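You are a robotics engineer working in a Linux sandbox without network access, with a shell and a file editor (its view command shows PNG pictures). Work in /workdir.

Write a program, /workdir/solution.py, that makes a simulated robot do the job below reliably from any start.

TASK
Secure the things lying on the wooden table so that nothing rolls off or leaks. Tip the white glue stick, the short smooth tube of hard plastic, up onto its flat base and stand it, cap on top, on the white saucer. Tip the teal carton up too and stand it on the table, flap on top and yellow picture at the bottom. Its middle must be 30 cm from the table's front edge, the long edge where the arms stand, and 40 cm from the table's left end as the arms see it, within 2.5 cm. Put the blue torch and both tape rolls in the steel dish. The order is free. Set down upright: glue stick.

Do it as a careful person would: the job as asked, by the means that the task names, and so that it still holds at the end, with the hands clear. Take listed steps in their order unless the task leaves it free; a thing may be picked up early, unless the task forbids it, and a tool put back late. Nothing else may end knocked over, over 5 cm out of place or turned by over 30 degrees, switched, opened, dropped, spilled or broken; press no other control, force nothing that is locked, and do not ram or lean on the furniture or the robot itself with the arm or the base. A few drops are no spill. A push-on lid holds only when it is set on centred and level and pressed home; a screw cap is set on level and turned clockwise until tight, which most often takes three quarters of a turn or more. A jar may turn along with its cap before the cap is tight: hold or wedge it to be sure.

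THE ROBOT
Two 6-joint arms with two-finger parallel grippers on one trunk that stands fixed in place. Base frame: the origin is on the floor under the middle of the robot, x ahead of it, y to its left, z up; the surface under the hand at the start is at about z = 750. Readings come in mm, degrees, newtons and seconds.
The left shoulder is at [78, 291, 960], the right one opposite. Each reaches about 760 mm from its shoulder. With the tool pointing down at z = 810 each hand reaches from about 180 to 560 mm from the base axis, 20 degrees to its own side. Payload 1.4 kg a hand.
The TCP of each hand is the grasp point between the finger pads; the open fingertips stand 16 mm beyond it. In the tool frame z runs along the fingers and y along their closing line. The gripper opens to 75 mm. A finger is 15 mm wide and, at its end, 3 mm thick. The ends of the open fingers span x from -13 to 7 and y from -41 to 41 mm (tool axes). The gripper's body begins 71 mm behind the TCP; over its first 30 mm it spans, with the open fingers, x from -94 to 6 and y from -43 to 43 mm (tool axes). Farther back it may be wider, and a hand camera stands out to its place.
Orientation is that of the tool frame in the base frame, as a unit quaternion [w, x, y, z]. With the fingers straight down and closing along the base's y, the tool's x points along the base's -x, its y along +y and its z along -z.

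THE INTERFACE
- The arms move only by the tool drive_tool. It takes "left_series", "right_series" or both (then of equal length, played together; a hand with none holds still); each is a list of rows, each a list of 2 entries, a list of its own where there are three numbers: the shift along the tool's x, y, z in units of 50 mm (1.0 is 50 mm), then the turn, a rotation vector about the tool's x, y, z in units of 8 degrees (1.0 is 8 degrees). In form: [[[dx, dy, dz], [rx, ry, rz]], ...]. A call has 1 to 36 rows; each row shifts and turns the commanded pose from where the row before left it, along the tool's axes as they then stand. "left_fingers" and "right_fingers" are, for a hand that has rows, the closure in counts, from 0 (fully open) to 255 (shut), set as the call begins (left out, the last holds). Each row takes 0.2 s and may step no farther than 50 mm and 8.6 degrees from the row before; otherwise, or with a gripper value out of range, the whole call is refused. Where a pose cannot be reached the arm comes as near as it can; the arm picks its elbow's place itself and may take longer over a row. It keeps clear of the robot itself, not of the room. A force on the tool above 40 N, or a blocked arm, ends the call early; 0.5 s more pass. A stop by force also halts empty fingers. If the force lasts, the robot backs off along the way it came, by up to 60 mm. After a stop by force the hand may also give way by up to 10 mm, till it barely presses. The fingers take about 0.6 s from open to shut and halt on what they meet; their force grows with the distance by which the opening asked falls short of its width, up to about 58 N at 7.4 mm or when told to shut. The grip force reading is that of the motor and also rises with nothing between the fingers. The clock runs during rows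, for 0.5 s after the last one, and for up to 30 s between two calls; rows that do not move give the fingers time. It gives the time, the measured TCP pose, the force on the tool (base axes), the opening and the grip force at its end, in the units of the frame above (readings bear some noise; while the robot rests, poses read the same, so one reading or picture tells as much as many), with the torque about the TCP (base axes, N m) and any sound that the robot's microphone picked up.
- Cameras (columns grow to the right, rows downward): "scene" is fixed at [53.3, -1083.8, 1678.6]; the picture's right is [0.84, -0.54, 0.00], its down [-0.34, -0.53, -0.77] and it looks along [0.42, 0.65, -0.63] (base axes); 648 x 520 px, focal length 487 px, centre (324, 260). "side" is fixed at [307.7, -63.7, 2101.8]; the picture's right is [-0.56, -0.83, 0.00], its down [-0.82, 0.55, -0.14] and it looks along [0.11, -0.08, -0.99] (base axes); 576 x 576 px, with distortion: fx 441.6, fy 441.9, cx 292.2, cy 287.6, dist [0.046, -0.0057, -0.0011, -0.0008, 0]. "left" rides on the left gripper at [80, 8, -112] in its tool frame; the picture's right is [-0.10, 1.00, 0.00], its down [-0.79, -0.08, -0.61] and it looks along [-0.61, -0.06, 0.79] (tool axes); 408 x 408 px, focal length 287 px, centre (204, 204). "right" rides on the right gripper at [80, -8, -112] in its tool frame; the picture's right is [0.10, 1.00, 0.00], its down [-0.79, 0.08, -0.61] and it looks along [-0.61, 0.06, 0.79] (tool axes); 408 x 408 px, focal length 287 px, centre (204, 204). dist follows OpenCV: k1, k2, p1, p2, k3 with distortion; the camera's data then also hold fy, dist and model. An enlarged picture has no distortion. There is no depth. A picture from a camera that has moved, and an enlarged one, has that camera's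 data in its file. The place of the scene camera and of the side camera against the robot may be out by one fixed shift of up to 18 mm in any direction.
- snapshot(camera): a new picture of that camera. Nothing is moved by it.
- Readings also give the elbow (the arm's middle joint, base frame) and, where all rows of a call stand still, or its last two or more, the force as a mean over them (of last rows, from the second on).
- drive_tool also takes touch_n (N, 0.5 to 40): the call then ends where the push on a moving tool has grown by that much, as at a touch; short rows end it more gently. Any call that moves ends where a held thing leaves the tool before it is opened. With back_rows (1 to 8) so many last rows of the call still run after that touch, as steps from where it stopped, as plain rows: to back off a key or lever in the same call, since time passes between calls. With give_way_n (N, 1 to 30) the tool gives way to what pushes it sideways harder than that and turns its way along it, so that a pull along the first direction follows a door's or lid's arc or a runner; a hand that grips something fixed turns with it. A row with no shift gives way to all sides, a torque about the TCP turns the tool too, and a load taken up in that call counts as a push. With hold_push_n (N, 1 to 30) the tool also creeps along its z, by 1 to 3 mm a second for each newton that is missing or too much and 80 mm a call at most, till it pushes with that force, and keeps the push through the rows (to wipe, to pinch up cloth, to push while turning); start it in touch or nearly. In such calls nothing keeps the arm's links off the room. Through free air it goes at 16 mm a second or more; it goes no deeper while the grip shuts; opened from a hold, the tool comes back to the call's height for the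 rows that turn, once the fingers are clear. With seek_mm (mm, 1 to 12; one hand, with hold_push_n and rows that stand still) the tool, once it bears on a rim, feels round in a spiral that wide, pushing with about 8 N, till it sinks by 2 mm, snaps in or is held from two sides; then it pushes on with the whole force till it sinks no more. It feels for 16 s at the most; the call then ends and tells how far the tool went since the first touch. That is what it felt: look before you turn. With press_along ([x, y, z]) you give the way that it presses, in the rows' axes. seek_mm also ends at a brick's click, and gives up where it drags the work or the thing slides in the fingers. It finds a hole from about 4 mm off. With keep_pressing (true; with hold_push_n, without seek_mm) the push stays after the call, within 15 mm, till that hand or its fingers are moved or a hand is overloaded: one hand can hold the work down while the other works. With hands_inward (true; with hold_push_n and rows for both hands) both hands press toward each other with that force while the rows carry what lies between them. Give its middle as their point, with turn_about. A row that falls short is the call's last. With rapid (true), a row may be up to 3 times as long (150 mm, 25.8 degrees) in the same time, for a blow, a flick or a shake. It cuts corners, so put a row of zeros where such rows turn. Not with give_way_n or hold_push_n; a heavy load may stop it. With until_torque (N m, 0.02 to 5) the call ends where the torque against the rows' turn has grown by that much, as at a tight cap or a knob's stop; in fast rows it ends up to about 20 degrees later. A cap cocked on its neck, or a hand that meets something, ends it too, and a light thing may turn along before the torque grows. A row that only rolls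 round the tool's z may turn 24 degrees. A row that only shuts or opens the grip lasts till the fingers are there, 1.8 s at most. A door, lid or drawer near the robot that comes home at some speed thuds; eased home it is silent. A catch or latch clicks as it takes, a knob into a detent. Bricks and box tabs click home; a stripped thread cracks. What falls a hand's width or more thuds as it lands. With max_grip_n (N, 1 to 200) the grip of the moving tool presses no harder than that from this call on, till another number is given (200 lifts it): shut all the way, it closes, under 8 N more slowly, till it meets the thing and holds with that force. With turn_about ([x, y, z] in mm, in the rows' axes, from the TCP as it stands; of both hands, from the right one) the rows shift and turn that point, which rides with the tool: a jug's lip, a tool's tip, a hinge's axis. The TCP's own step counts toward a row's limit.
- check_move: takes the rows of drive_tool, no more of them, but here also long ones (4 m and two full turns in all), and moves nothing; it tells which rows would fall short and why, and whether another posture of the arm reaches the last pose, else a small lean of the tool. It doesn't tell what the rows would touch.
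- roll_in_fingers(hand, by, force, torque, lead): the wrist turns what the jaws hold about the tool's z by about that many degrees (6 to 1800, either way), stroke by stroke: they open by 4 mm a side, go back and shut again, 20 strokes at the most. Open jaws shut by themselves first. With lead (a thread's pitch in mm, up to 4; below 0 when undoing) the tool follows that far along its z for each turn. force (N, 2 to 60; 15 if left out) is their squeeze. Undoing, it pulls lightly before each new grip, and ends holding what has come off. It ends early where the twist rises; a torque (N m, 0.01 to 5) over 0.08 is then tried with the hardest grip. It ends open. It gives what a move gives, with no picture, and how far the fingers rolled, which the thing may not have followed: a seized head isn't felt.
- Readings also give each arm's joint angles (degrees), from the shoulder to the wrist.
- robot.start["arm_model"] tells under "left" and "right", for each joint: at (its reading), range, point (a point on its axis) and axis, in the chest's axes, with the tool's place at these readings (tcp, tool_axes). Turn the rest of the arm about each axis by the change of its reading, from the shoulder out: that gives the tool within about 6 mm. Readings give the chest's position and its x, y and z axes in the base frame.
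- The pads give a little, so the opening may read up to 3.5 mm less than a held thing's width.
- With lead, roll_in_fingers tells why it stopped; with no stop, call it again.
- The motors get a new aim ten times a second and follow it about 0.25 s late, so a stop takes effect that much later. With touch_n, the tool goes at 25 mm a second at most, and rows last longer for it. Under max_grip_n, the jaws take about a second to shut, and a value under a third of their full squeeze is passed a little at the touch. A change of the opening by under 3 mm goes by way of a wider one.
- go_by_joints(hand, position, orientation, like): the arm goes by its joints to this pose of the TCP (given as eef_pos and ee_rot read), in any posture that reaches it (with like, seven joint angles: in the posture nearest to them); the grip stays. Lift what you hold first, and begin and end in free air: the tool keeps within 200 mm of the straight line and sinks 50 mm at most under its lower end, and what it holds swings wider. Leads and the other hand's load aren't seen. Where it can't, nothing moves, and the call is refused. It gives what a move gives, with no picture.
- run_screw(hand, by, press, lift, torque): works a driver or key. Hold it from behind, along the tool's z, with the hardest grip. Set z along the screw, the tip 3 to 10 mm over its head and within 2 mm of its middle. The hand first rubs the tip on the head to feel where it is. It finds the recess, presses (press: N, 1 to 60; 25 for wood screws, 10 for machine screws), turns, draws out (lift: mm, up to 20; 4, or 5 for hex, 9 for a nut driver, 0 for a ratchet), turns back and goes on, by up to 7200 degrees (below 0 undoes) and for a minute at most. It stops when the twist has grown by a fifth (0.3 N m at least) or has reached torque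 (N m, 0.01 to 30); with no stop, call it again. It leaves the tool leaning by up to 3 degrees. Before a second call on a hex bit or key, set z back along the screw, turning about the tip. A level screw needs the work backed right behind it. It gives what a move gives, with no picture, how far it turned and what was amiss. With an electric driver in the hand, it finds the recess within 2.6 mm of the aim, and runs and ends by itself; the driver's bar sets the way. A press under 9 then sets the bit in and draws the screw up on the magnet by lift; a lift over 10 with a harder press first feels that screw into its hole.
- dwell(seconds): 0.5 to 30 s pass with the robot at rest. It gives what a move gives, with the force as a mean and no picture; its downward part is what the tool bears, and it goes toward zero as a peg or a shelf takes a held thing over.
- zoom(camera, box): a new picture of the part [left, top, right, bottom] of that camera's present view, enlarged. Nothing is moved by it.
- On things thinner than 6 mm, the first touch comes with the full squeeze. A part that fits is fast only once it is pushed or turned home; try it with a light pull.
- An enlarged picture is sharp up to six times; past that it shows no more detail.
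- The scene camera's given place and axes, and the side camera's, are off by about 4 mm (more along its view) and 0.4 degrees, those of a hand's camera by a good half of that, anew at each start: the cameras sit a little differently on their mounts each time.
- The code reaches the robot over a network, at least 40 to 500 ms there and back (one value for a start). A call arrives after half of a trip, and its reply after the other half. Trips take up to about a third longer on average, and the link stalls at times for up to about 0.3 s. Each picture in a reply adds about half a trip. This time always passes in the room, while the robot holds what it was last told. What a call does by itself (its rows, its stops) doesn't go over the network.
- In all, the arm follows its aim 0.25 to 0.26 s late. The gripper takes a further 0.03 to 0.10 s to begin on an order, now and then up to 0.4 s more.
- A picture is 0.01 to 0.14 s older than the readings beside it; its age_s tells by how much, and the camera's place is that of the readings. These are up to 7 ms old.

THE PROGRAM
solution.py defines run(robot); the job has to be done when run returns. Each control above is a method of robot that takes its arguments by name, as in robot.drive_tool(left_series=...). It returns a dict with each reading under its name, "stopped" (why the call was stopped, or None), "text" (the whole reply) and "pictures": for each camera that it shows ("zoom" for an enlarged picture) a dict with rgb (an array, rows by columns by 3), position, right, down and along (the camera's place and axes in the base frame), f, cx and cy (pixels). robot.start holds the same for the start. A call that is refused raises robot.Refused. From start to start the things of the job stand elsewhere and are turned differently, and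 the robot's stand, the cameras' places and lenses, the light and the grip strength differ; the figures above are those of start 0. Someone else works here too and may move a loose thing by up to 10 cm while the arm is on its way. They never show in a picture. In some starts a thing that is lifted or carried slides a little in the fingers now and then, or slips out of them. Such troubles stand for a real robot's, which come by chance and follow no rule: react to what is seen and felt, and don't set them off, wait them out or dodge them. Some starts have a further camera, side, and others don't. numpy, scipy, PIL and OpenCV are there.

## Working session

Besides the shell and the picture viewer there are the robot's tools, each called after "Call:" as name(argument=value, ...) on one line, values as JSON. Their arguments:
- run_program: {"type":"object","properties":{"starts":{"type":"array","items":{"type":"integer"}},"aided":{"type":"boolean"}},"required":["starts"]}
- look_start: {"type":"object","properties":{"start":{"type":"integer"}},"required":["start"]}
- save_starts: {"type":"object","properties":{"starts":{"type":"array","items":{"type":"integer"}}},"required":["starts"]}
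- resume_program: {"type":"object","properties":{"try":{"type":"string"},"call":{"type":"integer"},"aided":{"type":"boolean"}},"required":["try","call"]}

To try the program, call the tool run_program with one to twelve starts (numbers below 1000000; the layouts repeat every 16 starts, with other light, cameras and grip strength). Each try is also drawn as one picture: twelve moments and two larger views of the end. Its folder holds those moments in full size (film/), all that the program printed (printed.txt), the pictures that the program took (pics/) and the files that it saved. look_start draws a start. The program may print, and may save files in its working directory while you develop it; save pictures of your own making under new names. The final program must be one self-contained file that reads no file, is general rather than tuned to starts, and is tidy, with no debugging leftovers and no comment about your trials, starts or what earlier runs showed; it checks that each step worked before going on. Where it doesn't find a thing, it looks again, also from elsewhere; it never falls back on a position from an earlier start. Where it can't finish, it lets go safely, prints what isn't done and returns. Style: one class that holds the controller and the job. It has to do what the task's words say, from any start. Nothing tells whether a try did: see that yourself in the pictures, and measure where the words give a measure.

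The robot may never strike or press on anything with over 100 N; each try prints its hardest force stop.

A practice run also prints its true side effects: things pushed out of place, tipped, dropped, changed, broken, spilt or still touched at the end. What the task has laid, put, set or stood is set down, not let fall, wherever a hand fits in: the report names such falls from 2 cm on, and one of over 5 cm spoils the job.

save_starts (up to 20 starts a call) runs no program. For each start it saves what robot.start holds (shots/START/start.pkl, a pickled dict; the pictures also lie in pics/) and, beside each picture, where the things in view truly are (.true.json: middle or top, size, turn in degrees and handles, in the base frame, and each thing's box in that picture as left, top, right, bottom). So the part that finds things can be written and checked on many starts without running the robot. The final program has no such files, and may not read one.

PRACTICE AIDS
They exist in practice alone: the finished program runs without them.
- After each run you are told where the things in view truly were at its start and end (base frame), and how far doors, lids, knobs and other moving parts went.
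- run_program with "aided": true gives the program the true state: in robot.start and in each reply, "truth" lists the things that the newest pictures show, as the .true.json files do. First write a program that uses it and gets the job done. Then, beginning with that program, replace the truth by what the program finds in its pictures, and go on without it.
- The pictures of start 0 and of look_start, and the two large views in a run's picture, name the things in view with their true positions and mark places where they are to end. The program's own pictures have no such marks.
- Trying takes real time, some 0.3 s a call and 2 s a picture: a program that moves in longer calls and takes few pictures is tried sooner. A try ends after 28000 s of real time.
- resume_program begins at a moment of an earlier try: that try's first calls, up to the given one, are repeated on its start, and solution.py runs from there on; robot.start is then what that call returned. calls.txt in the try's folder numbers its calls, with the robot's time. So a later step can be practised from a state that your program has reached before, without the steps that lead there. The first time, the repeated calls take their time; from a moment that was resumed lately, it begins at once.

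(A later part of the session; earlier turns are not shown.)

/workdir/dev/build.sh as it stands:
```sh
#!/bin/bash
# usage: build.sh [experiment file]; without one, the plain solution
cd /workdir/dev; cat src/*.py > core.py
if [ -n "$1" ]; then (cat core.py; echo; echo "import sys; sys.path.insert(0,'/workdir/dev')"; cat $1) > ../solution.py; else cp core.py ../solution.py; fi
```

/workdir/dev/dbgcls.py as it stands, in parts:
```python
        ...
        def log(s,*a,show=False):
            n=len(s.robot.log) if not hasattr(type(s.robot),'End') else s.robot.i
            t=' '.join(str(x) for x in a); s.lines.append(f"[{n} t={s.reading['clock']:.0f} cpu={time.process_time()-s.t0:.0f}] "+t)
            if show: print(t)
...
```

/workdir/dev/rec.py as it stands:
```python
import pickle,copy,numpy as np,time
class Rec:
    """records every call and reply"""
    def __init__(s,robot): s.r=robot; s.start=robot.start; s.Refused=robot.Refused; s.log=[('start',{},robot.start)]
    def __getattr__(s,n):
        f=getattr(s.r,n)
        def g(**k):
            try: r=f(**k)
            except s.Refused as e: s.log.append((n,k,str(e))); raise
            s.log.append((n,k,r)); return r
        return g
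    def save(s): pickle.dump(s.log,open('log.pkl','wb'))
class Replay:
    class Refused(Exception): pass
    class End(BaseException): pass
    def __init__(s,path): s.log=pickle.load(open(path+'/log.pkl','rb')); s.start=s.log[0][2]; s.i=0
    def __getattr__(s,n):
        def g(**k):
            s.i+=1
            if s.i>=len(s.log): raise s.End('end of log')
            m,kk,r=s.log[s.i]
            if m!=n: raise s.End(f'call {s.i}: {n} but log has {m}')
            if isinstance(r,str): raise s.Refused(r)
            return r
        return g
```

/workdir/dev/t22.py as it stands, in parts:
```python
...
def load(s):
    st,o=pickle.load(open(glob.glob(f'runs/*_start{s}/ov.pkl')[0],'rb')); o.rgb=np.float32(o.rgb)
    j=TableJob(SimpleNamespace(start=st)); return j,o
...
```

Call:
run_program(starts=[83342,142,147,149,151,156], aided=true)

```text
start 83342: the program ran to its end; ended at 712 s after 309 calls; force stops 0; side effects: none; picture: runs/030_start83342/film.png
truly, at the start (base frame, mm): glue stick middle [364.0, 168.0, 760.0], turned -90.0 degrees; saucer top [621.0, 171.0, 755.0], turned -12.0 degrees; cough syrup carton middle [450.0, 51.0, 771.0], turned 0.0 degrees; table top top [765.0, -200.0, 750.0], turned -90.0 degrees; pocket torch middle [352.0, 333.0, 767.0], turned -22.0 degrees; dressing dish top [386.0, -216.0, 754.0], turned 132.0 degrees; plaster tape roll middle [347.0, 7.0, 762.0], turned -75.0 degrees; plaster tape roll middle [396.0, -65.0, 762.0], turned -105.0 degrees; glue stick cap middle [332.0, 168.0, 760.0], turned -90.0 degrees; steel dressing dish middle [386.0, -216.0, 769.0], turned 132.0 degrees; carton flap middle [450.0, 123.0, 771.0], turned to -0.0 degrees (shut 0.0, open 88.0); torch switch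 middle [355.0, 332.0, 784.0], slid to 0.0 (shut 0.0, open 8.0); long wrapped bandage middle [616.0, -216.0, 762.0]; saucer middle [621.0, 171.0, 759.0], turned -12.0 degrees
truly, at the end (base frame, mm): glue stick middle [628.0, 169.0, 791.0], turned 98.0 degrees; saucer top [621.0, 171.0, 755.0], turned -12.0 degrees; cough syrup carton middle [601.0, -7.0, 821.0], turned -170.0 degrees; table top top [765.0, -200.0, 750.0], turned -90.0 degrees; pocket torch middle [396.0, -209.0, 771.0], turned -48.0 degrees; dressing dish top [388.0, -218.0, 754.0], turned 133.0 degrees; plaster tape roll middle [388.0, -252.0, 766.0], turned 5.0 degrees; plaster tape roll middle [352.0, -212.0, 766.0], turned -113.0 degrees
truly, parts that move: carton flap turns from 0 (shut) to 88 (open) degrees: -0 at the start, -0 to -0 on the way, -0 at the end; torch switch slides from 0 (shut) to 8 (open) mm: 0 at the start, 0 to 0 on the way, -0 at the end; red latch turns from 0 (shut) to 70 (open) degrees: 0 at the start, 0 to 0 on the way, 0 at the end; clear case lid turns from 0 (shut) to 95 (open) degrees: -0 at the start, -0 to -0 on the way, -0 at the end; first-aid box lid turns from 0 (shut) to 90 (open) degrees: -0 at the start, -0 to -0 on the way, -0 at the end
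corner [296.3 404.8 750. ] 0.2 sights 12
torch l goal v1.23 lean 32>32 [ 396. -202.  771.]
carto l goal v1.02 lean 25>65 [598.   6. 821.]
glue  l stop v0.90 lean 0>0 [397. 135. 760.]
glue  l goal v1.36 lean 30>60 [622. 178. 796.]
overview lost ['glue stick']
saucer (array([628., 175., 796.]), array([0., 0., 1.])) 0.92
tape  r goal v0.49 lean 10>10 [ 350. -207.  766.]
overview lost ['glue stick']
saucer (array([631., 175., 796.]), array([0., 0., 1.])) 0.91
tape  r goal v0.61 lean 15>15 [ 386. -251.  766.]
overview lost ['glue stick']
saucer (array([631., 175., 796.]), array([0., 0., 1.])) 0.96
All is done.

start 142: the program ran to its end; ended at 463 s after 233 calls; force stops 0; side effects: none; picture: runs/030_start142/film.png
truly, at the start (base frame, mm): glue stick middle [363.0, 168.0, 760.0], turned -90.0 degrees; saucer top [621.0, 171.0, 755.0], turned -12.0 degrees; cough syrup carton middle [450.0, 51.0, 771.0], turned 0.0 degrees; table top top [765.0, -200.0, 750.0], turned -90.0 degrees; pocket torch middle [352.0, 333.0, 767.0], turned -22.0 degrees; dressing dish top [386.0, -216.0, 754.0], turned 132.0 degrees; plaster tape roll middle [347.0, 7.0, 762.0], turned -75.0 degrees; plaster tape roll middle [396.0, -65.0, 762.0], turned -105.0 degrees; glue stick cap middle [331.0, 168.0, 760.0], turned -90.0 degrees; torch switch middle [354.0, 332.0, 784.0], slid to 0.0 (shut 0.0, open 8.0); carton flap middle [450.0, 123.0, 771.0], turned to -0.0 degrees (shut 0.0, open 88.0); steel dressing dish middle [386.0, -216.0, 769.0], turned 132.0 degrees; saucer middle [621.0, 171.0, 759.0], turned -12.0 degrees; long wrapped bandage middle [616.0, -216.0, 762.0]
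truly, at the end (base frame, mm): glue stick middle [614.0, 168.0, 791.0], turned 19.0 degrees; saucer top [621.0, 171.0, 755.0], turned -12.0 degrees; cough syrup carton middle [602.0, -3.0, 821.0], turned -170.0 degrees; table top top [765.0, -200.0, 750.0], turned -90.0 degrees; pocket torch middle [394.0, -208.0, 771.0], turned -41.0 degrees; dressing dish top [390.0, -218.0, 754.0], turned 134.0 degrees; plaster tape roll middle [362.0, -224.0, 766.0], turned -59.0 degrees; plaster tape roll middle [394.0, -254.0, 767.0], turned -131.0 degrees
truly, parts that move: torch switch slides from 0 (shut) to 8 (open) mm: 0 at the start, 0 to 0 on the way, 0 at the end; carton flap turns from 0 (shut) to 88 (open) degrees: -0 at the start, -0 to -0 on the way, -0 at the end; red latch turns from 0 (shut) to 70 (open) degrees: 0 at the start, 0 to 0 on the way, 0 at the end; clear case lid turns from 0 (shut) to 95 (open) degrees: -0 at the start, -0 to -0 on the way, -0 at the end; first-aid box lid turns from 0 (shut) to 90 (open) degrees: -0 at the start, -0 to -0 on the way, -0 at the end
corner [295.3 404.2 750. ] -0.06 sights 12
torch l goal v1.15 lean 32>32 [ 390. -200.  771.]
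tape  r goal v1.30 lean 20>20 [ 389. -248.  766.]
tape  r goal v1.09 lean 20>20 [ 354. -217.  766.]
carto l goal v0.99 lean 25>65 [595.   4. 821.]
glue  l goal v1.10 lean 40>50 [609. 174. 796.]
overview lost ['glue stick']
saucer (array([609., 174., 796.]), array([0., 0., 1.])) 0.82
All is done.

start 147: the program ran to its end; ended at 716 s after 371 calls; force stops 0; side effects: none; picture: runs/030_start147/film.png
truly, at the start (base frame, mm): glue stick middle [363.0, 168.0, 760.0], turned -90.0 degrees; saucer top [587.0, 167.0, 755.0], turned 11.0 degrees; cough syrup carton middle [450.0, 51.0, 771.0], turned 0.0 degrees; table top top [765.0, -200.0, 750.0], turned -90.0 degrees; pocket torch middle [486.0, 326.0, 767.0], turned 107.0 degrees; dressing dish top [380.0, -200.0, 754.0], turned -93.0 degrees; plaster tape roll middle [391.0, 107.0, 762.0], turned -89.0 degrees; plaster tape roll middle [321.0, -36.0, 762.0], turned -115.0 degrees; glue stick cap middle [331.0, 168.0, 760.0], turned -90.0 degrees; carton flap middle [450.0, 123.0, 771.0], turned to -0.0 degrees (shut 0.0, open 88.0); steel dressing dish middle [380.0, -200.0, 769.0], turned -93.0 degrees; torch switch middle [486.0, 328.0, 784.0], slid to 0.0 (shut 0.0, open 8.0); saucer middle [587.0, 167.0, 759.0], turned 11.0 degrees; long wrapped bandage middle [616.0, -216.0, 762.0]
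truly, at the end (base frame, mm): glue stick middle [590.0, 164.0, 791.0], turned 18.0 degrees; saucer top [587.0, 167.0, 755.0], turned 11.0 degrees; cough syrup carton middle [600.0, -6.0, 821.0], turned -141.0 degrees; table top top [765.0, -200.0, 750.0], turned -90.0 degrees; pocket torch middle [388.0, -196.0, 771.0], turned -89.0 degrees; dressing dish top [378.0, -200.0, 754.0], turned -90.0 degrees; plaster tape roll middle [355.0, -223.0, 766.0], turned -101.0 degrees; plaster tape roll middle [355.0, -175.0, 766.0], turned -146.0 degrees
truly, parts that move: carton flap turns from 0 (shut) to 88 (open) degrees: -0 at the start, -0 to -0 on the way, -0 at the end; torch switch slides from 0 (shut) to 8 (open) mm: 0 at the start, 0 to 0 on the way, -0 at the end; red latch turns from 0 (shut) to 70 (open) degrees: 0 at the start, 0 to 0 on the way, 0 at the end; clear case lid turns from 0 (shut) to 95 (open) degrees: -0 at the start, -0 to -0 on the way, -0 at the end; first-aid box lid turns from 0 (shut) to 90 (open) degrees: -0 at the start, -0 to -0 on the way, -0 at the end
corner [298.1 403.8 750. ] 0.17 sights 12
torch l goal v1.21 lean 38>38 [ 370. -195.  771.]
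torch r goal v1.45 lean 2>2 [ 393. -189.  771.]
tape  r goal v1.00 lean 15>15 [ 354. -167.  766.]
tape  r stop v0.82 lean 5>5 [369.  74. 762.]
tape  r goal v1.17 lean 25>25 [ 352. -216.  766.]
Trouble: the fingers don't get round the tape roll.
tape  r goal v1.14 lean 25>25 [ 352. -216.  766.]
carto l stop v0.92 lean 0>0 [459. 104. 771.]
carto l goal v1.40 lean 20>70 [599.   5. 821.]
glue  l goal v1.29 lean 40>50 [588. 172. 796.]
overview lost ['glue stick']
saucer (array([591., 172., 796.]), array([0., 0., 1.])) 0.89
All is done.

start 149: the program ran to its end; ended at 745 s after 364 calls; force stops 0; side effects: none; picture: runs/030_start149/film.png
truly, at the start (base frame, mm): glue stick middle [314.0, 118.0, 760.0], turned -90.0 degrees; saucer top [543.0, 140.0, 755.0], turned -179.0 degrees; cough syrup carton middle [400.0, 1.0, 771.0], turned 0.0 degrees; table top top [715.0, -250.0, 750.0], turned -90.0 degrees; pocket torch middle [366.0, 204.0, 767.0], turned 0.0 degrees; dressing dish top [364.0, -257.0, 754.0], turned 82.0 degrees; plaster tape roll middle [275.0, 43.0, 762.0], turned 98.0 degrees; plaster tape roll middle [332.0, -63.0, 762.0], turned 73.0 degrees; steel dressing dish middle [364.0, -257.0, 769.0], turned 82.0 degrees; torch switch middle [369.0, 204.0, 784.0], slid to 0.0 (shut 0.0, open 8.0); glue stick cap middle [282.0, 118.0, 760.0], turned -90.0 degrees; carton flap middle [400.0, 73.0, 771.0], turned to -0.0 degrees (shut 0.0, open 88.0); long wrapped bandage middle [566.0, -266.0, 762.0]; saucer middle [543.0, 140.0, 759.0], turned -179.0 degrees
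truly, at the end (base frame, mm): glue stick middle [547.0, 147.0, 791.0], turned 101.0 degrees; saucer top [543.0, 140.0, 755.0], turned -179.0 degrees; cough syrup carton middle [552.0, -51.0, 821.0], turned -150.0 degrees; table top top [715.0, -250.0, 750.0], turned -90.0 degrees; pocket torch middle [351.0, -264.0, 771.0], turned 84.0 degrees; dressing dish top [363.0, -261.0, 754.0], turned 82.0 degrees; plaster tape roll middle [381.0, -292.0, 766.0], turned -61.0 degrees; plaster tape roll middle [388.0, -247.0, 766.0], turned 97.0 degrees
truly, parts that move: torch switch slides from 0 (shut) to 8 (open) mm: 0 at the start, 0 to 0 on the way, -0 at the end; carton flap turns from 0 (shut) to 88 (open) degrees: -0 at the start, -0 to -0 on the way, -0 at the end; clear case lid turns from 0 (shut) to 95 (open) degrees: -0 at the start, -0 to -0 on the way, -0 at the end; red latch turns from 0 (shut) to 70 (open) degrees: 0 at the start, 0 to 0 on the way, 0 at the end; first-aid box lid turns from 0 (shut) to 90 (open) degrees: -0 at the start, -0 to -0 on the way, -0 at the end
corner [240.5 346.6 750. ] -0.17 sights 12
torch l stop v0.86 lean 2>2 [400. 166. 767.]
torch r goal v1.28 lean 27>27 [ 341. -266.  771.]
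tape  r goal v0.56 lean 25>25 [ 377. -252.  766.]
carto r stop v0.93 lean 0>0 [429. -14. 771.]
carto l goal v1.40 lean 20>70 [539. -54. 821.]
glue  l stop v0.91 lean 0>0 [340. 136. 760.]
glue  r goal v1.36 lean 30>60 [536. 136. 796.]
overview lost ['glue stick']
saucer (array([539., 142., 796.]), array([0., 0., 1.])) 0.93
tape  r goal v0.44 lean 20>20 [ 371. -300.  766.]
overview lost ['glue stick']
saucer (array([539., 142., 796.]), array([0., 0., 1.])) 0.91
All is done.

start 151: the program ran to its end; ended at 725 s after 370 calls; force stops 0; side effects: none; picture: runs/030_start151/film.png
truly, at the start (base frame, mm): glue stick middle [414.0, 118.0, 760.0], turned -90.0 degrees; saucer top [631.0, 123.0, 755.0], turned 6.0 degrees; cough syrup carton middle [500.0, 1.0, 771.0], turned 0.0 degrees; table top top [815.0, -250.0, 750.0], turned -90.0 degrees; pocket torch middle [527.0, 241.0, 767.0], turned 16.0 degrees; dressing dish top [465.0, -264.0, 754.0], turned -72.0 degrees; plaster tape roll middle [382.0, 35.0, 762.0], turned 65.0 degrees; plaster tape roll middle [385.0, -69.0, 762.0], turned 138.0 degrees; glue stick cap middle [382.0, 118.0, 760.0], turned -90.0 degrees; carton flap middle [500.0, 73.0, 771.0], turned to -0.0 degrees (shut 0.0, open 88.0); steel dressing dish middle [465.0, -264.0, 769.0], turned -72.0 degrees; torch switch middle [530.0, 241.0, 784.0], slid to 0.0 (shut 0.0, open 8.0); saucer middle [631.0, 123.0, 759.0], turned 6.0 degrees; long wrapped bandage middle [666.0, -266.0, 762.0]
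truly, at the end (base frame, mm): glue stick middle [629.0, 118.0, 791.0], turned 18.0 degrees; saucer top [631.0, 123.0, 755.0], turned 6.0 degrees; cough syrup carton middle [650.0, -54.0, 821.0], turned -140.0 degrees; table top top [815.0, -250.0, 750.0], turned -90.0 degrees; pocket torch middle [455.0, -263.0, 771.0], turned -74.0 degrees; dressing dish top [466.0, -264.0, 754.0], turned -72.0 degrees; plaster tape roll middle [496.0, -283.0, 766.0], turned 55.0 degrees; plaster tape roll middle [480.0, -232.0, 766.0], turned 168.0 degrees
truly, parts that move: carton flap turns from 0 (shut) to 88 (open) degrees: -0 at the start, -0 to -0 on the way, -0 at the end; torch switch slides from 0 (shut) to 8 (open) mm: 0 at the start, 0 to 0 on the way, -0 at the end; red latch turns from 0 (shut) to 70 (open) degrees: 0 at the start, 0 to 0 on the way, 0 at the end; clear case lid turns from 0 (shut) to 95 (open) degrees: -0 at the start, -0 to -0 on the way, -0 at the end; first-aid box lid turns from 0 (shut) to 90 (open) degrees: -0 at the start, -0 to -0 on the way, -0 at the end
corner [349.9 351.9 750. ] 0.33 sights 12
torch l stop v0.60 lean 37>37 [ 483. -127.  767.]
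Trouble: the torch isn't where it was.
torch l stop v0.60 lean 37>37 [ 483. -127.  767.]
torch r goal v1.23 lean 2>2 [ 458. -268.  771.]
Trouble: the right arm stopped: stopped in row 6 (right hand): the held thing left the tool; the commanded pose is now the measured one.
torch r goal v1.13 lean 32>32 [ 458. -260.  771.]
tape  r goal v1.19 lean 25>25 [ 500. -278.  766.]
tape  r goal v0.92 lean 25>25 [ 486. -226.  766.]
carto r stop v0.86 lean 25>25 [482. -37. 771.]
carto l goal v1.40 lean 20>70 [652. -46. 821.]
glue  l goal v0.76 lean 40>50 [627. 129. 796.]
overview lost ['glue stick']
saucer (array([636., 123., 796.]), array([0., 0., 1.])) 0.91
All is done.

start 156: the program ran to its end; ended at 691 s after 340 calls; force stops 0; side effects: none; picture: runs/030_start156/film.png
truly, at the start (base frame, mm): glue stick middle [313.0, 118.0, 760.0], turned -90.0 degrees; saucer top [554.0, 108.0, 755.0], turned 90.0 degrees; cough syrup carton middle [400.0, 1.0, 771.0], turned 0.0 degrees; table top top [715.0, -250.0, 750.0], turned -90.0 degrees; pocket torch middle [358.0, 212.0, 767.0], turned 14.0 degrees; dressing dish top [384.0, -256.0, 754.0], turned 172.0 degrees; plaster tape roll middle [270.0, 34.0, 762.0], turned 62.0 degrees; plaster tape roll middle [334.0, -8.0, 762.0], turned -9.0 degrees; torch switch middle [361.0, 212.0, 784.0], slid to 0.0 (shut 0.0, open 8.0); glue stick cap middle [281.0, 118.0, 760.0], turned -90.0 degrees; carton flap middle [400.0, 73.0, 771.0], turned to -0.0 degrees (shut 0.0, open 88.0); steel dressing dish middle [384.0, -256.0, 769.0], turned 172.0 degrees; saucer middle [554.0, 108.0, 759.0], turned 90.0 degrees; long wrapped bandage middle [566.0, -266.0, 762.0]
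truly, at the end (base frame, mm): glue stick middle [560.0, 116.0, 791.0], turned 116.0 degrees; saucer top [554.0, 108.0, 755.0], turned 90.0 degrees; cough syrup carton middle [540.0, -58.0, 821.0], turned 170.0 degrees; table top top [715.0, -250.0, 750.0], turned -90.0 degrees; pocket torch middle [381.0, -247.0, 771.0], turned -4.0 degrees; dressing dish top [384.0, -257.0, 754.0], turned 173.0 degrees; plaster tape roll middle [359.0, -278.0, 766.0], turned 53.0 degrees; plaster tape roll middle [408.0, -283.0, 766.0], turned -101.0 degrees
truly, parts that move: torch switch slides from 0 (shut) to 8 (open) mm: 0 at the start, 0 to 0 on the way, -0 at the end; carton flap turns from 0 (shut) to 88 (open) degrees: -0 at the start, -0 to -0 on the way, -0 at the end; clear case lid turns from 0 (shut) to 95 (open) degrees: -0 at the start, -0 to -0 on the way, -0 at the end; red latch turns from 0 (shut) to 70 (open) degrees: 0 at the start, 0 to 0 on the way, 0 at the end; first-aid box lid turns from 0 (shut) to 90 (open) degrees: -0 at the start, -0 to -0 on the way, -0 at the end
corner [249.4 353.8 750. ] 0.06 sights 12
torch r goal v0.87 lean 37>37 [ 389. -240.  773.]
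Trouble: the torch isn't where it was.
torch l stop v0.64 lean 28>28 [500. -36. 767.]
torch r goal v1.36 lean 12>12 [ 388. -242.  771.]
Trouble: the right arm stopped: stopped in row 14 (right hand): the held thing left the tool; the commanded pose is now the measured one.
torch r goal v1.45 lean 2>2 [ 384. -241.  771.]
tape  r goal v1.29 lean 20>20 [ 404. -279.  766.]
tape  r goal v0.86 lean 15>15 [ 356. -275.  766.]
carto l goal v1.09 lean 40>50 [541. -46. 821.]
glue  r goal v0.84 lean 25>65 [557. 114. 796.]
overview lost ['glue stick']
saucer (array([560., 123., 796.]), array([0., 0., 1.])) 0.8
All is done.
```

```bash
cd /workdir; cat > dev/audit.py <<'E'
# moves of things that weren't the one being handled, from the truth in an aided debug run's log
import sys,pickle,re,glob,numpy as np
np.set_printoptions(precision=0,suppress=True,linewidth=200)
KEY={'glue stick':'glue','cough syrup carton':'cart','pocket torch':'torc','plaster tape roll':'tape'}
for d in sorted(sum((glob.glob(f'runs/{int(r):03d}_*') for r in sys.argv[1:]),[])):
    L=pickle.load(open(d+'/log.pkl','rb')); lines=open(d+'/dbg.txt').read().split('\n')
    moves=[(int(m[1]),m[2][:4]) for l in lines for m in [re.match(r'\[(\d+) .*?\] (\w+) +[lr] (goal|stop)',l)] if m]
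    last={}; print('==',d)
    for i,(n,k,r) in enumerate(L):
        if not isinstance(r,dict) or not r.get('truth') or not(n in('zoom','start')): continue
        tr=r['truth']; tr=tr['things'] if isinstance(tr,dict) else tr
        for t in tr:
            if 'centre' not in t: continue
            name=t['name']; c=np.array(t['centre'],float); yaw=t.get('yaw',0) or 0
            if any(w in name for w in('cap','flap','switch')): continue
            key=name
            if name=='plaster tape roll':
                opts=[q for q in last if q.startswith(name)]
                dist=[np.linalg.norm(last[q][1]-c) for q in opts]
                key=opts[int(np.argmin(dist))] if opts and min(dist)<25 else name+str(i)+str(c)
            if key in last:
                i0,c0,y0=last[key]; act={w for a,w in moves if i0<a<=i}|{w for a,w in [m for m in moves if m[0]<=i0][-1:]}
                dy=(yaw-y0+180)%360-180
                if (np.linalg.norm(c-c0)>2.5 or abs(dy)>4) and KEY.get(name) not in act: print('  ',i0,i,name,c-c0,round(dy),act)
            last[key]=(i,c,yaw)
E
python3 dev/audit.py 30; for s in 151 156; do grep -B6 -A12 "STOP" runs/030_start$s/dbg.txt | cut -c1-170; echo; done
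```

```text
== runs/030_start142
   57 70 steel dressing dish [ 4. -1.  0.] 2 {'torc'}
== runs/030_start147
== runs/030_start149
   94 109 steel dressing dish [-2. -4.  0.] 0 {'torc'}
== runs/030_start151
== runs/030_start156
== runs/030_start83342
[104 t=243 cpu=39]   straight [ 466.2 -126.2  787.5] miss [-2.2  0.2 -1.1] F [-6.5 -2.8  0.8] w 49.0
[105 t=245 cpu=39]   straight [ 466.2 -126.2  776.7] miss [ 0.1  0.6 -0.5] F [ 4.2  2.2 -0.4] w 49.0
[106 t=246 cpu=39]   straight [ 466.2 -126.2  772.7] miss [-2.8  0.  -1.6] F [-2.4 -0.9  1.4] w 49.0
[106 t=246 cpu=39]   close_in left None
[109 t=250 cpu=39]   settle [-2.8  0.  -2.4] -> [-0.7 -1.   0.3] [-0.1  0.2 -0. ] calls 3 bias [-0.1 -0.  -0.1 -0.1  0.1 -0.3]
[110 t=253 cpu=39]   fingers 0.0 -> 28.6 29.2
[112 t=256 cpu=39]   STOP the right arm stopped: stopped in row 6 (right hand): the held thing left the tool; the commanded pose is now the measured one
[112 t=256 cpu=39] RECOVER
[113 t=257 cpu=39]   fingers 14.1 -> 14.0 0.0
[114 t=259 cpu=39]   fingers 75.0 -> 74.6 0.2
[115 t=263 cpu=39]   travel right [-10.  -5. 100.  80.  90.   0.] miss [-0.1 -0.   0.1 -0.  -0.1  0.1]
[123 t=269 cpu=40]   confirm scene dish [ 470.4 -260.   750. ] d [0. 0.] -0.1 0.97
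[123 t=269 cpu=40]   confirm scene saucer [636. 129. 750.] d [-0.  0.] 0.0 1.0
[123 t=269 cpu=40]   confirm scene carton [503.4   5.  771. ] d [ 0. -0.] 0.1 0.99
[123 t=269 cpu=41]   search scene torch [ 477.5 -133.   767. ] 0.91
[123 t=269 cpu=41]   confirm scene glue stick [412.  122.6 760. ] d [ 0. -0.] -0.0 0.99
[123 t=269 cpu=41]   confirm scene tape roll [385.4  38.8 762.5] d [ 0. -0.] 0.0 0.96
[123 t=269 cpu=41]   confirm scene tape roll [388.8 -65.5 762.5] d [-0.1 -0.1] 0.0 0.97
[123 t=269 cpu=41] overview lost []

[110 t=256 cpu=39]   straight [498.3 -47.7 770.8] miss [-1.4  0.   2.5] F [-12.   -7.4   0.5] w 49.2
[110 t=256 cpu=39]   close_in left None
[110 t=256 cpu=39]   settle [-1.4  0.  -1.1] -> [-1.4  0.  -1.1] [-0.1 -0.3  0.1] calls 0 bias [ 0.  -0.4  0.1 -0.1 -0.   0. ]
[111 t=258 cpu=39]   fingers 0.0 -> 28.5 27.9
[113 t=261 cpu=39]   straight [498.3 -47.7 826.3] miss [-4.  -3.3 -7.7] F [-1.3 -0.9 -3.1] w 28.5
[114 t=262 cpu=39]   settle [-4.  -3.3 -7.7] -> [-1.6 -0.  -0.8] [-0.2  0.1  0.1] calls 1 bias [ 0.1 -0.2 -0.6  0.1  0.  -0. ]
[116 t=266 cpu=40]   STOP the right arm stopped: stopped in row 14 (right hand): the held thing left the tool; the commanded pose is now the measured one
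[116 t=266 cpu=40] RECOVER
[117 t=268 cpu=40]   fingers 14.0 -> 14.0 0.1
[118 t=270 cpu=40]   fingers 75.0 -> 74.9 0.0
[119 t=273 cpu=40]   travel right [-10.  -5. 100.  80.  90.   0.] miss [-0.1  0.1 -0.3 -0.  -0.2  0.3]
[127 t=279 cpu=41]   confirm scene dish [ 387.  -253.5  750. ] d [ 0.2 -0. ] -0.0 0.9
[127 t=279 cpu=41]   confirm scene saucer [557.1 114.3 750. ] d [-0.  0.] 0.0 1.0
[127 t=279 cpu=41]   confirm scene carton [401.2   4.2 771. ] d [ 0.3 -0.1] 0.3 0.93
[127 t=279 cpu=41]   search scene torch [ 469.8 -135.7  767. ] 0.88
[127 t=279 cpu=41]   confirm scene glue stick [309.9 122.4 760. ] d [-0.  0.] 0.1 1.0
[127 t=279 cpu=41]   confirm scene tape roll [335.6  -4.7 762.5] d [0. 0.] 0.0 0.92
[127 t=279 cpu=41]   confirm scene tape roll [270.4  37.  762.5] d [0. 0.] 0.0 0.87
[127 t=279 cpu=42] overview lost []
```

```bash
cd /workdir; awk '/torch l goal v1.21/{f=1} f{print} /torch r goal v1.45/{exit}' runs/030_start147/dbg.txt | cut -c1-170 | tail -32; grep -B16 -A6 RECOVER runs/030_start147/dbg.txt | cut -c1-170
```

```text
[56 t=152 cpu=28]   travel left [ 56.2  64.3  44.7  37.3  71.  -23.9] miss [ 0.1  0.2 -0.5  0.8  0.3 -0. ]
[58 t=152 cpu=29]   learn left True [2.3 0.7 1.7] left [0.7 6.7 2.3]
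[59 t=152 cpu=29]   confirm scene dish [ 383.4 -191.7  750. ] d [ 1.3 -0. ] -1.0 0.88
[60 t=154 cpu=29]   straight [ 370.9 -214.1  820.2] miss [0.1 0.5 1.5] F [ 1.7 -0.5  1.2] w 28.7
[60 t=154 cpu=29]   settle [0.1 0.5 1.5] -> [0.1 0.5 1.5] [ 0.3  0.  -0. ] calls 0 bias [-0.  -0.2 -0.3  0.2 -0.  -0.1]
[61 t=155 cpu=29]   straight [ 370.9 -214.1  805.2] miss [-1.   2.4 -3.6] F [ 0.5 -0.8  1. ] w 28.7
[62 t=157 cpu=29]   straight [ 370.9 -214.1  793.5] miss [-1.9  3.9 -4.3] F [-4.5  7.2  0.5] w 28.7
[63 t=158 cpu=29]   straight [ 370.9 -214.1  787.9] miss [-0.4  0.8  0.6] F [ 3.9 -5.  -0.7] w 28.7
[64 t=159 cpu=29]   straight [ 370.9 -214.1  783.9] miss [0.7 1.7 1.1] F [ 3.8 -5.6 -0.6] w 28.7
[65 t=160 cpu=29]   straight [ 370.9 -214.1  779.9] miss [-1.7  2.1 -0.2] F [ 2.3 -1.3 -0.4] w 28.7
[66 t=162 cpu=29]   straight [ 370.9 -214.1  775.9] miss [ 0.6 -0.3  2.5] F [-2.2  3.   2.4] w 28.7
[67 t=163 cpu=29]   straight [ 370.9 -214.1  771.9] miss [ 0.8 -0.4  6.5] F [ 0.6 -0.5  2.9] w 28.7
[67 t=163 cpu=29]   close_in left 0.2808301415924461
[68 t=164 cpu=29]   straight [ 371.7 -214.5  778.4] miss [-0.1 -0.1  1.2] F [ 0.6 -1.2  0.6] w 28.7
[69 t=166 cpu=29]   fingers 37.2 -> 36.5 0.2
[70 t=168 cpu=29]   straight [ 371.6 -214.6  831.5] miss [ 0.3  0.4 -4.8] F [-0.2  0.  -3.1] w 36.5
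[71 t=169 cpu=29]   fingers 75.0 -> 74.6 0.1
[72 t=173 cpu=29]   travel left [ 63.7  34.   83.3  29.2 104.6  23. ] miss [-0.   0.2  0.1 -0.1 -0.2 -0.3]
[73 t=173 cpu=29]   learn left True [-0.  -1.7  0.4] left [-0.4 -0.8  0.1]
[73 t=173 cpu=29]   confirm left dish [ 380.9 -192.6  750. ] d [-1.2 -1. ] -0.5 0.95
[73 t=173 cpu=30]   confirm left torch [ 374.6 -197.8  771. ] d [ 5.1 -1.8] 0.5 0.71
[73 t=173 cpu=30]   search left torch [ 374.6 -197.8  771. ] 0.69
[74 t=179 cpu=30]   travel left [-10.  -5. 100.  80.  90.   0.] miss [ 0.1 -0.4  0.4 -0.4 -0.2  0.1]
[80 t=185 cpu=31]   confirm scene dish [ 380.2 -192.1  750. ] d [-0.7  0.5] 2.5 0.87
[80 t=185 cpu=31]   confirm scene saucer [588.4 171.5 750. ] d [-0.  0.] 0.0 1.0
[80 t=185 cpu=31]   confirm scene carton [452.4  59.2 771. ] d [ 0. -0.] 0.0 0.97
[80 t=185 cpu=31]   confirm scene glue stick [360.3 179.5 760. ] d [ 0. -0.] 0.5 0.98
[80 t=185 cpu=31]   confirm scene tape roll [322.3 -26.3 762.5] d [ 0. -0.] 0.0 0.98
[80 t=185 cpu=31]   confirm scene tape roll [392.3 117.2 762.5] d [ 0.1 -0.1] 0.0 0.85
[80 t=185 cpu=32]   search scene torch [ 370.  -100.1  767. ] 0.21
[80 t=185 cpu=32] overview lost []
[80 t=185 cpu=33] torch r goal v1.45 lean 2>2 [ 393. -189.  771.]
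[196 t=389 cpu=53]   search scene tape roll [373.9  53.3 768. ] 0.33
[196 t=389 cpu=54] overview lost []
[196 t=389 cpu=56] tape  r goal v1.17 lean 25>25 [ 352. -216.  766.]
[196 t=389 cpu=56]   fingers 75.0 -> 74.9 0.0
[198 t=405 cpu=56]   travel right [ 47.7  48.5  68.5  57.9  63.7 -88. ] miss [-0.1 -0.2  0.2 -0.5  0.   0.3]
[199 t=405 cpu=56]   learn right True [-0.  -0.2 -0.4] left [ 0.1 -1.8 -1.4]
[199 t=405 cpu=56]   confirm right tape roll [368.6  76.4 762.5] d [-0.5  2.4] -0.0 0.89
[200 t=407 cpu=56]   fingers 55.4 -> 55.1 0.0
[201 t=408 cpu=56]   straight [368.6  76.4 822.5] miss [ 1.2 -0.5  1.3] F [ 0.5 -0.3  2.1] w 55.1
[201 t=408 cpu=56]   settle [ 1.2 -0.5  1.3] -> [ 1.2 -0.5  1.3] [ 0.1 -0.1  0. ] calls 0 bias [0. 0. 0. 0. 0. 0.]
[202 t=410 cpu=56]   straight [368.6  76.4 807.5] miss [-0.2 -0.5  0.4] F [0.1 0.9 1.8] w 55.1
[203 t=411 cpu=56]   straight [368.6  76.4 792.5] miss [ 1.2 -0.5  0.7] F [1.6 1.4 2.7] w 55.1
[204 t=413 cpu=56]   straight [368.6  76.4 780.9] miss [ 0.  -1.   0.7] F [-0.5 -0.5  0.6] w 55.1
[205 t=414 cpu=56]   straight [368.6  76.4 776.9] miss [-0.2 -1.  -0.3] F [-1.8 -1.9  1.1] w 55.1
[205 t=414 cpu=56]   close_in left None
[209 t=419 cpu=56]   settle [-0.2 -1.  -1.9] -> [-3.7 -3.6 -4. ] [-0.5  0.7  0.2] calls 4 bias [ 0.1 -0.2  0.4  0.  -0.1  0.1]
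[209 t=419 cpu=56] RECOVER
[210 t=420 cpu=56]   fingers 69.1 -> 68.8 0.0
[211 t=422 cpu=57]   straight [364.4  72.6 826.6] miss [ 0.4 -1.9 -3.7] F [ 1.   0.9 -1.7] w 68.8
[212 t=424 cpu=57]   fingers 75.0 -> 74.7 0.0
[213 t=431 cpu=57]   travel right [-10.  -5. 100.  80.  90.   0.] miss [ 0.1 -0.2 -0.1  0.   0.  -0. ]
[219 t=436 cpu=57]   confirm scene dish [ 382.5 -191.7  750. ] d [3.3 0.9] 0.7 0.88
[219 t=436 cpu=57]   confirm scene saucer [588.4 171.5 750. ] d [ 0. -0.] 0.0 1.0
```

```bash
cd /workdir; for f in runs/0[12]*/printed.txt runs/030*/printed.txt; do awk -v f=$f '/ (goal|stop) v/{last=$0} /left the tool|slipped/{print f": "last" || "substr($0,1,60)}' $f; done; echo; cat runs/0[12]*/printed.txt runs/030*/printed.txt | grep -E " (goal|stop) v" | awk '{print $1,$2}' | sort | uniq -c; echo;  cat runs/0[12]*/printed.txt runs/030*/printed.txt | grep Trouble | cut -c1-70 | sort | uniq -c
```

```text
runs/011_start20/printed.txt: torch l goal v1.30 lean 17>17 [419. -99. 771.] || Trouble: the left arm stopped: stopped in row 7 (left hand):
runs/019_start104/printed.txt: torch l stop v0.86 lean 2>2 [380. 114. 767.] || Trouble: the left arm stopped: stopped in row 6 (left hand):
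runs/019_start104/printed.txt: torch r goal v1.36 lean 28>28 [ 413. -318.  771.] || Trouble: the right arm stopped: stopped in row 6 (right hand
runs/021_start111/printed.txt: torch r goal v1.45 lean 2>2 [ 416. -205.  771.] || Trouble: the right arm stopped: stopped in row 6 (right hand
runs/021_start111/printed.txt: torch r goal v1.43 lean 13>13 [ 418. -230.  771.] || Trouble: the right arm stopped: stopped in row 6 (right hand
runs/022_start111/printed.txt:  || 796.8 0.2 0.2 stopped in row 1 (right hand): the held thing 
runs/024_start533333/printed.txt:  || Trouble: the right arm stopped: stopped in row 7 (right hand
runs/030_start151/printed.txt: torch r goal v1.23 lean 2>2 [ 458. -268.  771.] || Trouble: the right arm stopped: stopped in row 6 (right hand
runs/030_start156/printed.txt: torch r goal v1.36 lean 12>12 [ 388. -242.  771.] || Trouble: the right arm stopped: stopped in row 14 (right han

     48 carto l
     25 carto r
    109 glue l
     34 glue r
      2 tape l
    116 tape r
     55 torch l
     45 torch r

      2 Trouble: something is in the way of the right arm.
      1 Trouble: the carton doesn't come to rest where it should.
      2 Trouble: the carton isn't where it was.
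      3 Trouble: the fingers don't get round the glue stick.
      1 Trouble: the fingers don't get round the tape roll.
      1 Trouble: the fingers don't get round the torch.
      6 Trouble: the glue stick doesn't come to rest where it should.
      4 Trouble: the glue stick isn't where it was.
      1 Trouble: the left arm stopped: out of reach.
      1 Trouble: the left arm stopped: stopped in row 6 (left hand): the held 
      1 Trouble: the left arm stopped: stopped in row 7 (left hand): the held 
      5 Trouble: the right arm stopped: out of reach.
      1 Trouble: the right arm stopped: stopped in row 14 (right hand): the he
      4 Trouble: the right arm stopped: stopped in row 6 (right hand): the hel
      1 Trouble: the right arm stopped: stopped in row 7 (right hand): the hel
     19 Trouble: the tape roll doesn't come to rest where it should.
      4 Trouble: the tape roll isn't where it was.
     11 Trouble: the torch isn't where it was.
```

```bash
cd /workdir; cat > dev/t76.py <<'E'
import pickle,numpy as np,sys
np.set_printoptions(precision=2,suppress=True,linewidth=200)
L=pickle.load(open('runs/030_start151/log.pkl','rb'))
for i in range(107,114):
    n,k,r=L[i]; print(i,n,{a:(len(b) if isinstance(b,list) else b) for a,b in k.items()},r.get('right_width'),r.get('right_grip_force'),r.get('right_eef_pos'),r.get('stopped'),r.get('sound'))
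    for t in (r.get('truth') or []):
        if t['name']=='pocket torch' and n=='zoom': print('    ',t)
print(L[111][2]['text'][-600:])
open('solution.py','w').write(f'''
def run(robot):
    r=robot.drive_tool(right_series={L[109][1]['right_series']!r},right_fingers=255,max_grip_n={sys.argv[1]})
    print(r["right_width"],r["right_grip_force"],r["right_eef_pos"],r["stopped"])
    r=robot.drive_tool(right_series={L[111][1]['right_series']!r})
    print(r["right_width"],r["right_grip_force"],r["right_eef_pos"],r["stopped"])
    r=robot.dwell(seconds=5)
    print(r["right_width"],r["right_grip_force"],r["right_eef_pos"],r["stopped"])
''')
E
python3 dev/t76.py 55
```

```text
107 drive_tool {'right_series': 3} 49.0 0.1 [460.0, -129.4, 768.8] None None
108 drive_tool {'right_series': 3} 49.0 0.1 [461.0, -131.1, 770.7] None None
109 drive_tool {'right_series': 3, 'right_fingers': 255, 'max_grip_n': 30} 28.6 29.2 [462.0, -131.1, 770.1] None None
110 zoom {'camera': 'right', 'box': 4} None None None None None
     {'name': 'pocket torch', 'centre': [479.0, -135.0, 767.0], 'size': [130.0, 36.0, 36.0], 'yaw': -14.0, 'tilt': 3, 'foot_top_z': [746.0, 787.0]}
111 drive_tool {'right_series': 6} 0.1 36.8 [460.1, -130.7, 821.0] stopped in row 6 (right hand): the held thing left the tool; the commanded pose is now the measured one None
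112 drive_tool {'right_series': 3, 'right_fingers': 207, 'max_grip_n': 200} 14.0 0.0 [459.9, -130.5, 820.8] None None
113 drive_tool {'right_series': 3, 'right_fingers': 0, 'max_grip_n': 200} 74.6 0.2 [460.0, -130.6, 820.6] None None
, 90.3, 0.2]
left_elbow: [76.7, 205.9, 1199.4]
right_eef_pos: [460.1, -130.7, 821.0]
right_ee_rot: [0.008, 0.138, 0.99, -0.014]
right_ft_force: [2.1, -0.2, -0.2]
right_torque: [-0.01, 0.04, 0.01]
right_width: 0.1
right_grip_force: 36.8
right_joint angles: [20.2, 51.0, 0.0, 67.5, 61.4, 91.8, 36.1]
right_elbow: [270.7, -223.2, 1123.1]
right joints allow a turn about the tool's z of: [80.0, -160.0]
chest position: [0.0, 0.0, 960.0]
chest axes: [[1.0, 0.0, 0.0], [0.0, 1.0, 0.0], [0.0, 0.0, 1.0]]
stopped in row 6 (right hand): the held thing left the tool; the commanded pose is now the measured one
```

Call:
resume_program(try="030_start151", call=108)

```text
start 151: the program ran to its end; ended at 257 s after 3 calls; force stops 0; side effects: none; picture: runs/031_start151/film.png
truly, at the start (base frame, mm): glue stick middle [414.0, 118.0, 760.0], turned -90.0 degrees; saucer top [631.0, 123.0, 755.0], turned 6.0 degrees; cough syrup carton middle [500.0, 1.0, 771.0], turned 0.0 degrees; table top top [815.0, -250.0, 750.0], turned -90.0 degrees; pocket torch middle [527.0, 241.0, 767.0], turned 16.0 degrees; dressing dish top [465.0, -264.0, 754.0], turned -72.0 degrees; plaster tape roll middle [382.0, 35.0, 762.0], turned 65.0 degrees; plaster tape roll middle [385.0, -69.0, 762.0], turned 138.0 degrees; glue stick cap middle [382.0, 118.0, 760.0], turned -90.0 degrees; carton flap middle [500.0, 73.0, 771.0], turned to -0.0 degrees (shut 0.0, open 88.0); steel dressing dish middle [465.0, -264.0, 769.0], turned -72.0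 degrees; torch switch middle [530.0, 241.0, 784.0], slid to 0.0 (shut 0.0, open 8.0); saucer middle [631.0, 123.0, 759.0], turned 6.0 degrees; long wrapped bandage middle [666.0, -266.0, 762.0]
truly, at the end (base frame, mm): glue stick middle [414.0, 118.0, 760.0], turned -90.0 degrees; saucer top [631.0, 123.0, 755.0], turned 6.0 degrees; cough syrup carton middle [500.0, 1.0, 771.0], turned 0.0 degrees; table top top [815.0, -250.0, 750.0], turned -90.0 degrees; pocket torch middle [475.0, -135.0, 767.0], turned -14.0 degrees; dressing dish top [465.0, -264.0, 754.0], turned -72.0 degrees; plaster tape roll middle [382.0, 35.0, 762.0], turned 65.0 degrees; plaster tape roll middle [385.0, -69.0, 762.0], turned 138.0 degrees; torch switch middle [477.0, -136.0, 784.0], slid to 0.0 (shut 0.0, open 8.0); steel dressing dish middle [465.0, -264.0, 769.0], turned -72.0 degrees; carton flap middle [500.0, 73.0, 771.0], turned to -0.0 degrees (shut 0.0, open 88.0); long wrapped bandage middle [666.0, -266.0, 762.0]; glue stick cap middle [382.0, 118.0, 760.0], turned -90.0 degrees; saucer middle [631.0, 123.0, 759.0], turned 6.0 degrees; torn foil wrapper middle [762.0, -319.0, 753.0]; torn paper sleeve middle [791.0, -286.0, 754.0]
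truly, parts that move: carton flap turns from 0 (shut) to 88 (open) degrees: -0 at the start, -0 to -0 on the way, -0 at the end; torch switch slides from 0 (shut) to 8 (open) mm: 0 at the start, 0 to 0 on the way, 0 at the end; red latch turns from 0 (shut) to 70 (open) degrees: 0 at the start, 0 to 0 on the way, 0 at the end; clear case lid turns from 0 (shut) to 95 (open) degrees: -0 at the start, -0 to -0 on the way, -0 at the end
28.7 55.9 [461.0, -131.2, 769.2] None
0.2 42.8 [459.0, -129.9, 820.0] None
0.2 43.1 [459.4, -129.7, 820.4] None
```

```bash
cd /workdir/dev; ./build.sh; cp core.py core33.py; awk 'length>120{print FILENAME": "FNR}' ../solution.py; python3 -m pyflakes ../solution.py 2>&1 | head; diff core23.py core.py
```

```text
python3.13: No module named pyflakes
16a17
> BALL = np.array([step / np.linalg.norm(step) for step in product((-1, 0, 1), repeat=3) if any(step)])
48,49c49,53
< # The gaps that are told apart between the hand and a thing, how high a thing is lifted, and the most moves to try.
< GAPS, LIFT, MOST_MOVES = (1, 4, 8, 14), 52.0, 22
---
> # The gaps that are told apart between the hand and a thing, and how high a thing is lifted.
> GAPS, LIFT = (1, 4, 8, 14), 52.0
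> 
> # The most moves to try in all, and the most for one thing that only prepare another move.
> MOST_MOVES, MOST_DETOURS = 22, 4
101c105
<             self.held, self.stopovers, self.hunts = False, 0, 0
---
>             self.held, self.detours, self.hunts = False, 0, 0
1002c1006
<             wrist = links[:, 2:, None] + 42 * np.array([X, -X, Y, -Y, -Z, -0.71 * (X + Z)])
---
>             wrist = links[:, 2:, None] + 42 * BALL[BALL[:, 2] <= 0]
1064a1069,1078
>     def aside(self, poses):
>         """How far the torch keeps off the dish's middle line in these poses, at its head and its thinner tail."""
>         slant, offset = np.moveaxis((np.linalg.inv(self.dish.pose) @ poses)[..., 1, 2:], -1, 0)
>         head, tail = (abs(offset) + z * slant * np.sign(offset) for z in (35, -29))
>         return np.minimum(head, tail + 3)
> 
>     def crowds(self, poses):
>         """In which of these poses the torch leaves too little room for a roll that has yet to go in the dish."""
>         return (self.aside(poses) < 7.5) & (not all(map(self.is_done, self.rolls)))
> 
1078,1079d1091
<             head, tail = (abs(slots[:, [1]] + z * headings[:, 1, 0]) for z in (35, -29))
<             worth = 0.4 + 0.07 * np.minimum(head, tail + 3)
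1083d1094
<             worth = 1.3 - 0.025 * abs(abs(slots[:, [0]]) - 29) - 0.015 * abs(abs(slots[:, [1]]) - 23)
1084a1096,1100
>         poses = self.dish.pose @ self.pose(slots + 4 * Z)[:, None] @ headings @ self.resting(thing)
>         if thing is self.torch:
>             worth = 0.4 + 0.07 * self.aside(poses) - self.crowds(poses)
>         else:
>             worth = 1.3 - 0.025 * abs(abs(slots[:, [0]]) - 29) - 0.015 * abs(abs(slots[:, [1]]) - 23)
1089d1104
<         poses = self.dish.pose @ self.pose(slots + 4 * Z)[:, None] @ headings @ self.resting(thing)
1138c1153
<             picks[side] = rate(side, thing.pose[None], everything)[0]
---
>             picks[side] = rate(side, thing.pose[None], everything, self.inside(self.dish, thing.pose[:3, 3]))[0]
1148c1163
<         if max(move[0] for move in moves) < 0.75 and thing.stopovers < 4:
---
>         if max(move[0] for move in moves) < 0.75 and thing.detours < MOST_DETOURS:
1186,1187c1201
<         shot.hidden = []
<         ball = 55 * np.array([step / np.linalg.norm(step) for step in product((-1, 0, 1), repeat=3) if any(step)])
---
>         shot.hidden, ball = [], 55 * BALL
1403a1418
>         thing.detours += self.is_done(thing) or not move.final
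1410d1424
<         thing.stopovers += not move.final
1418c1432
<         if thing.held:
---
>         if thing.held and self.holds(move):
1456c1470,1472
<         order, moves = sorted(self.undone(), key=lambda thing: len(thing.failed_grips) // 3), []
---
>         torch, moves = self.torch, []
>         again = [torch] if self.is_done(torch) and self.crowds(torch.pose) and torch.detours < MOST_DETOURS else []
>         order = sorted(again + self.undone(), key=lambda thing: len(thing.failed_grips) // 3)
```

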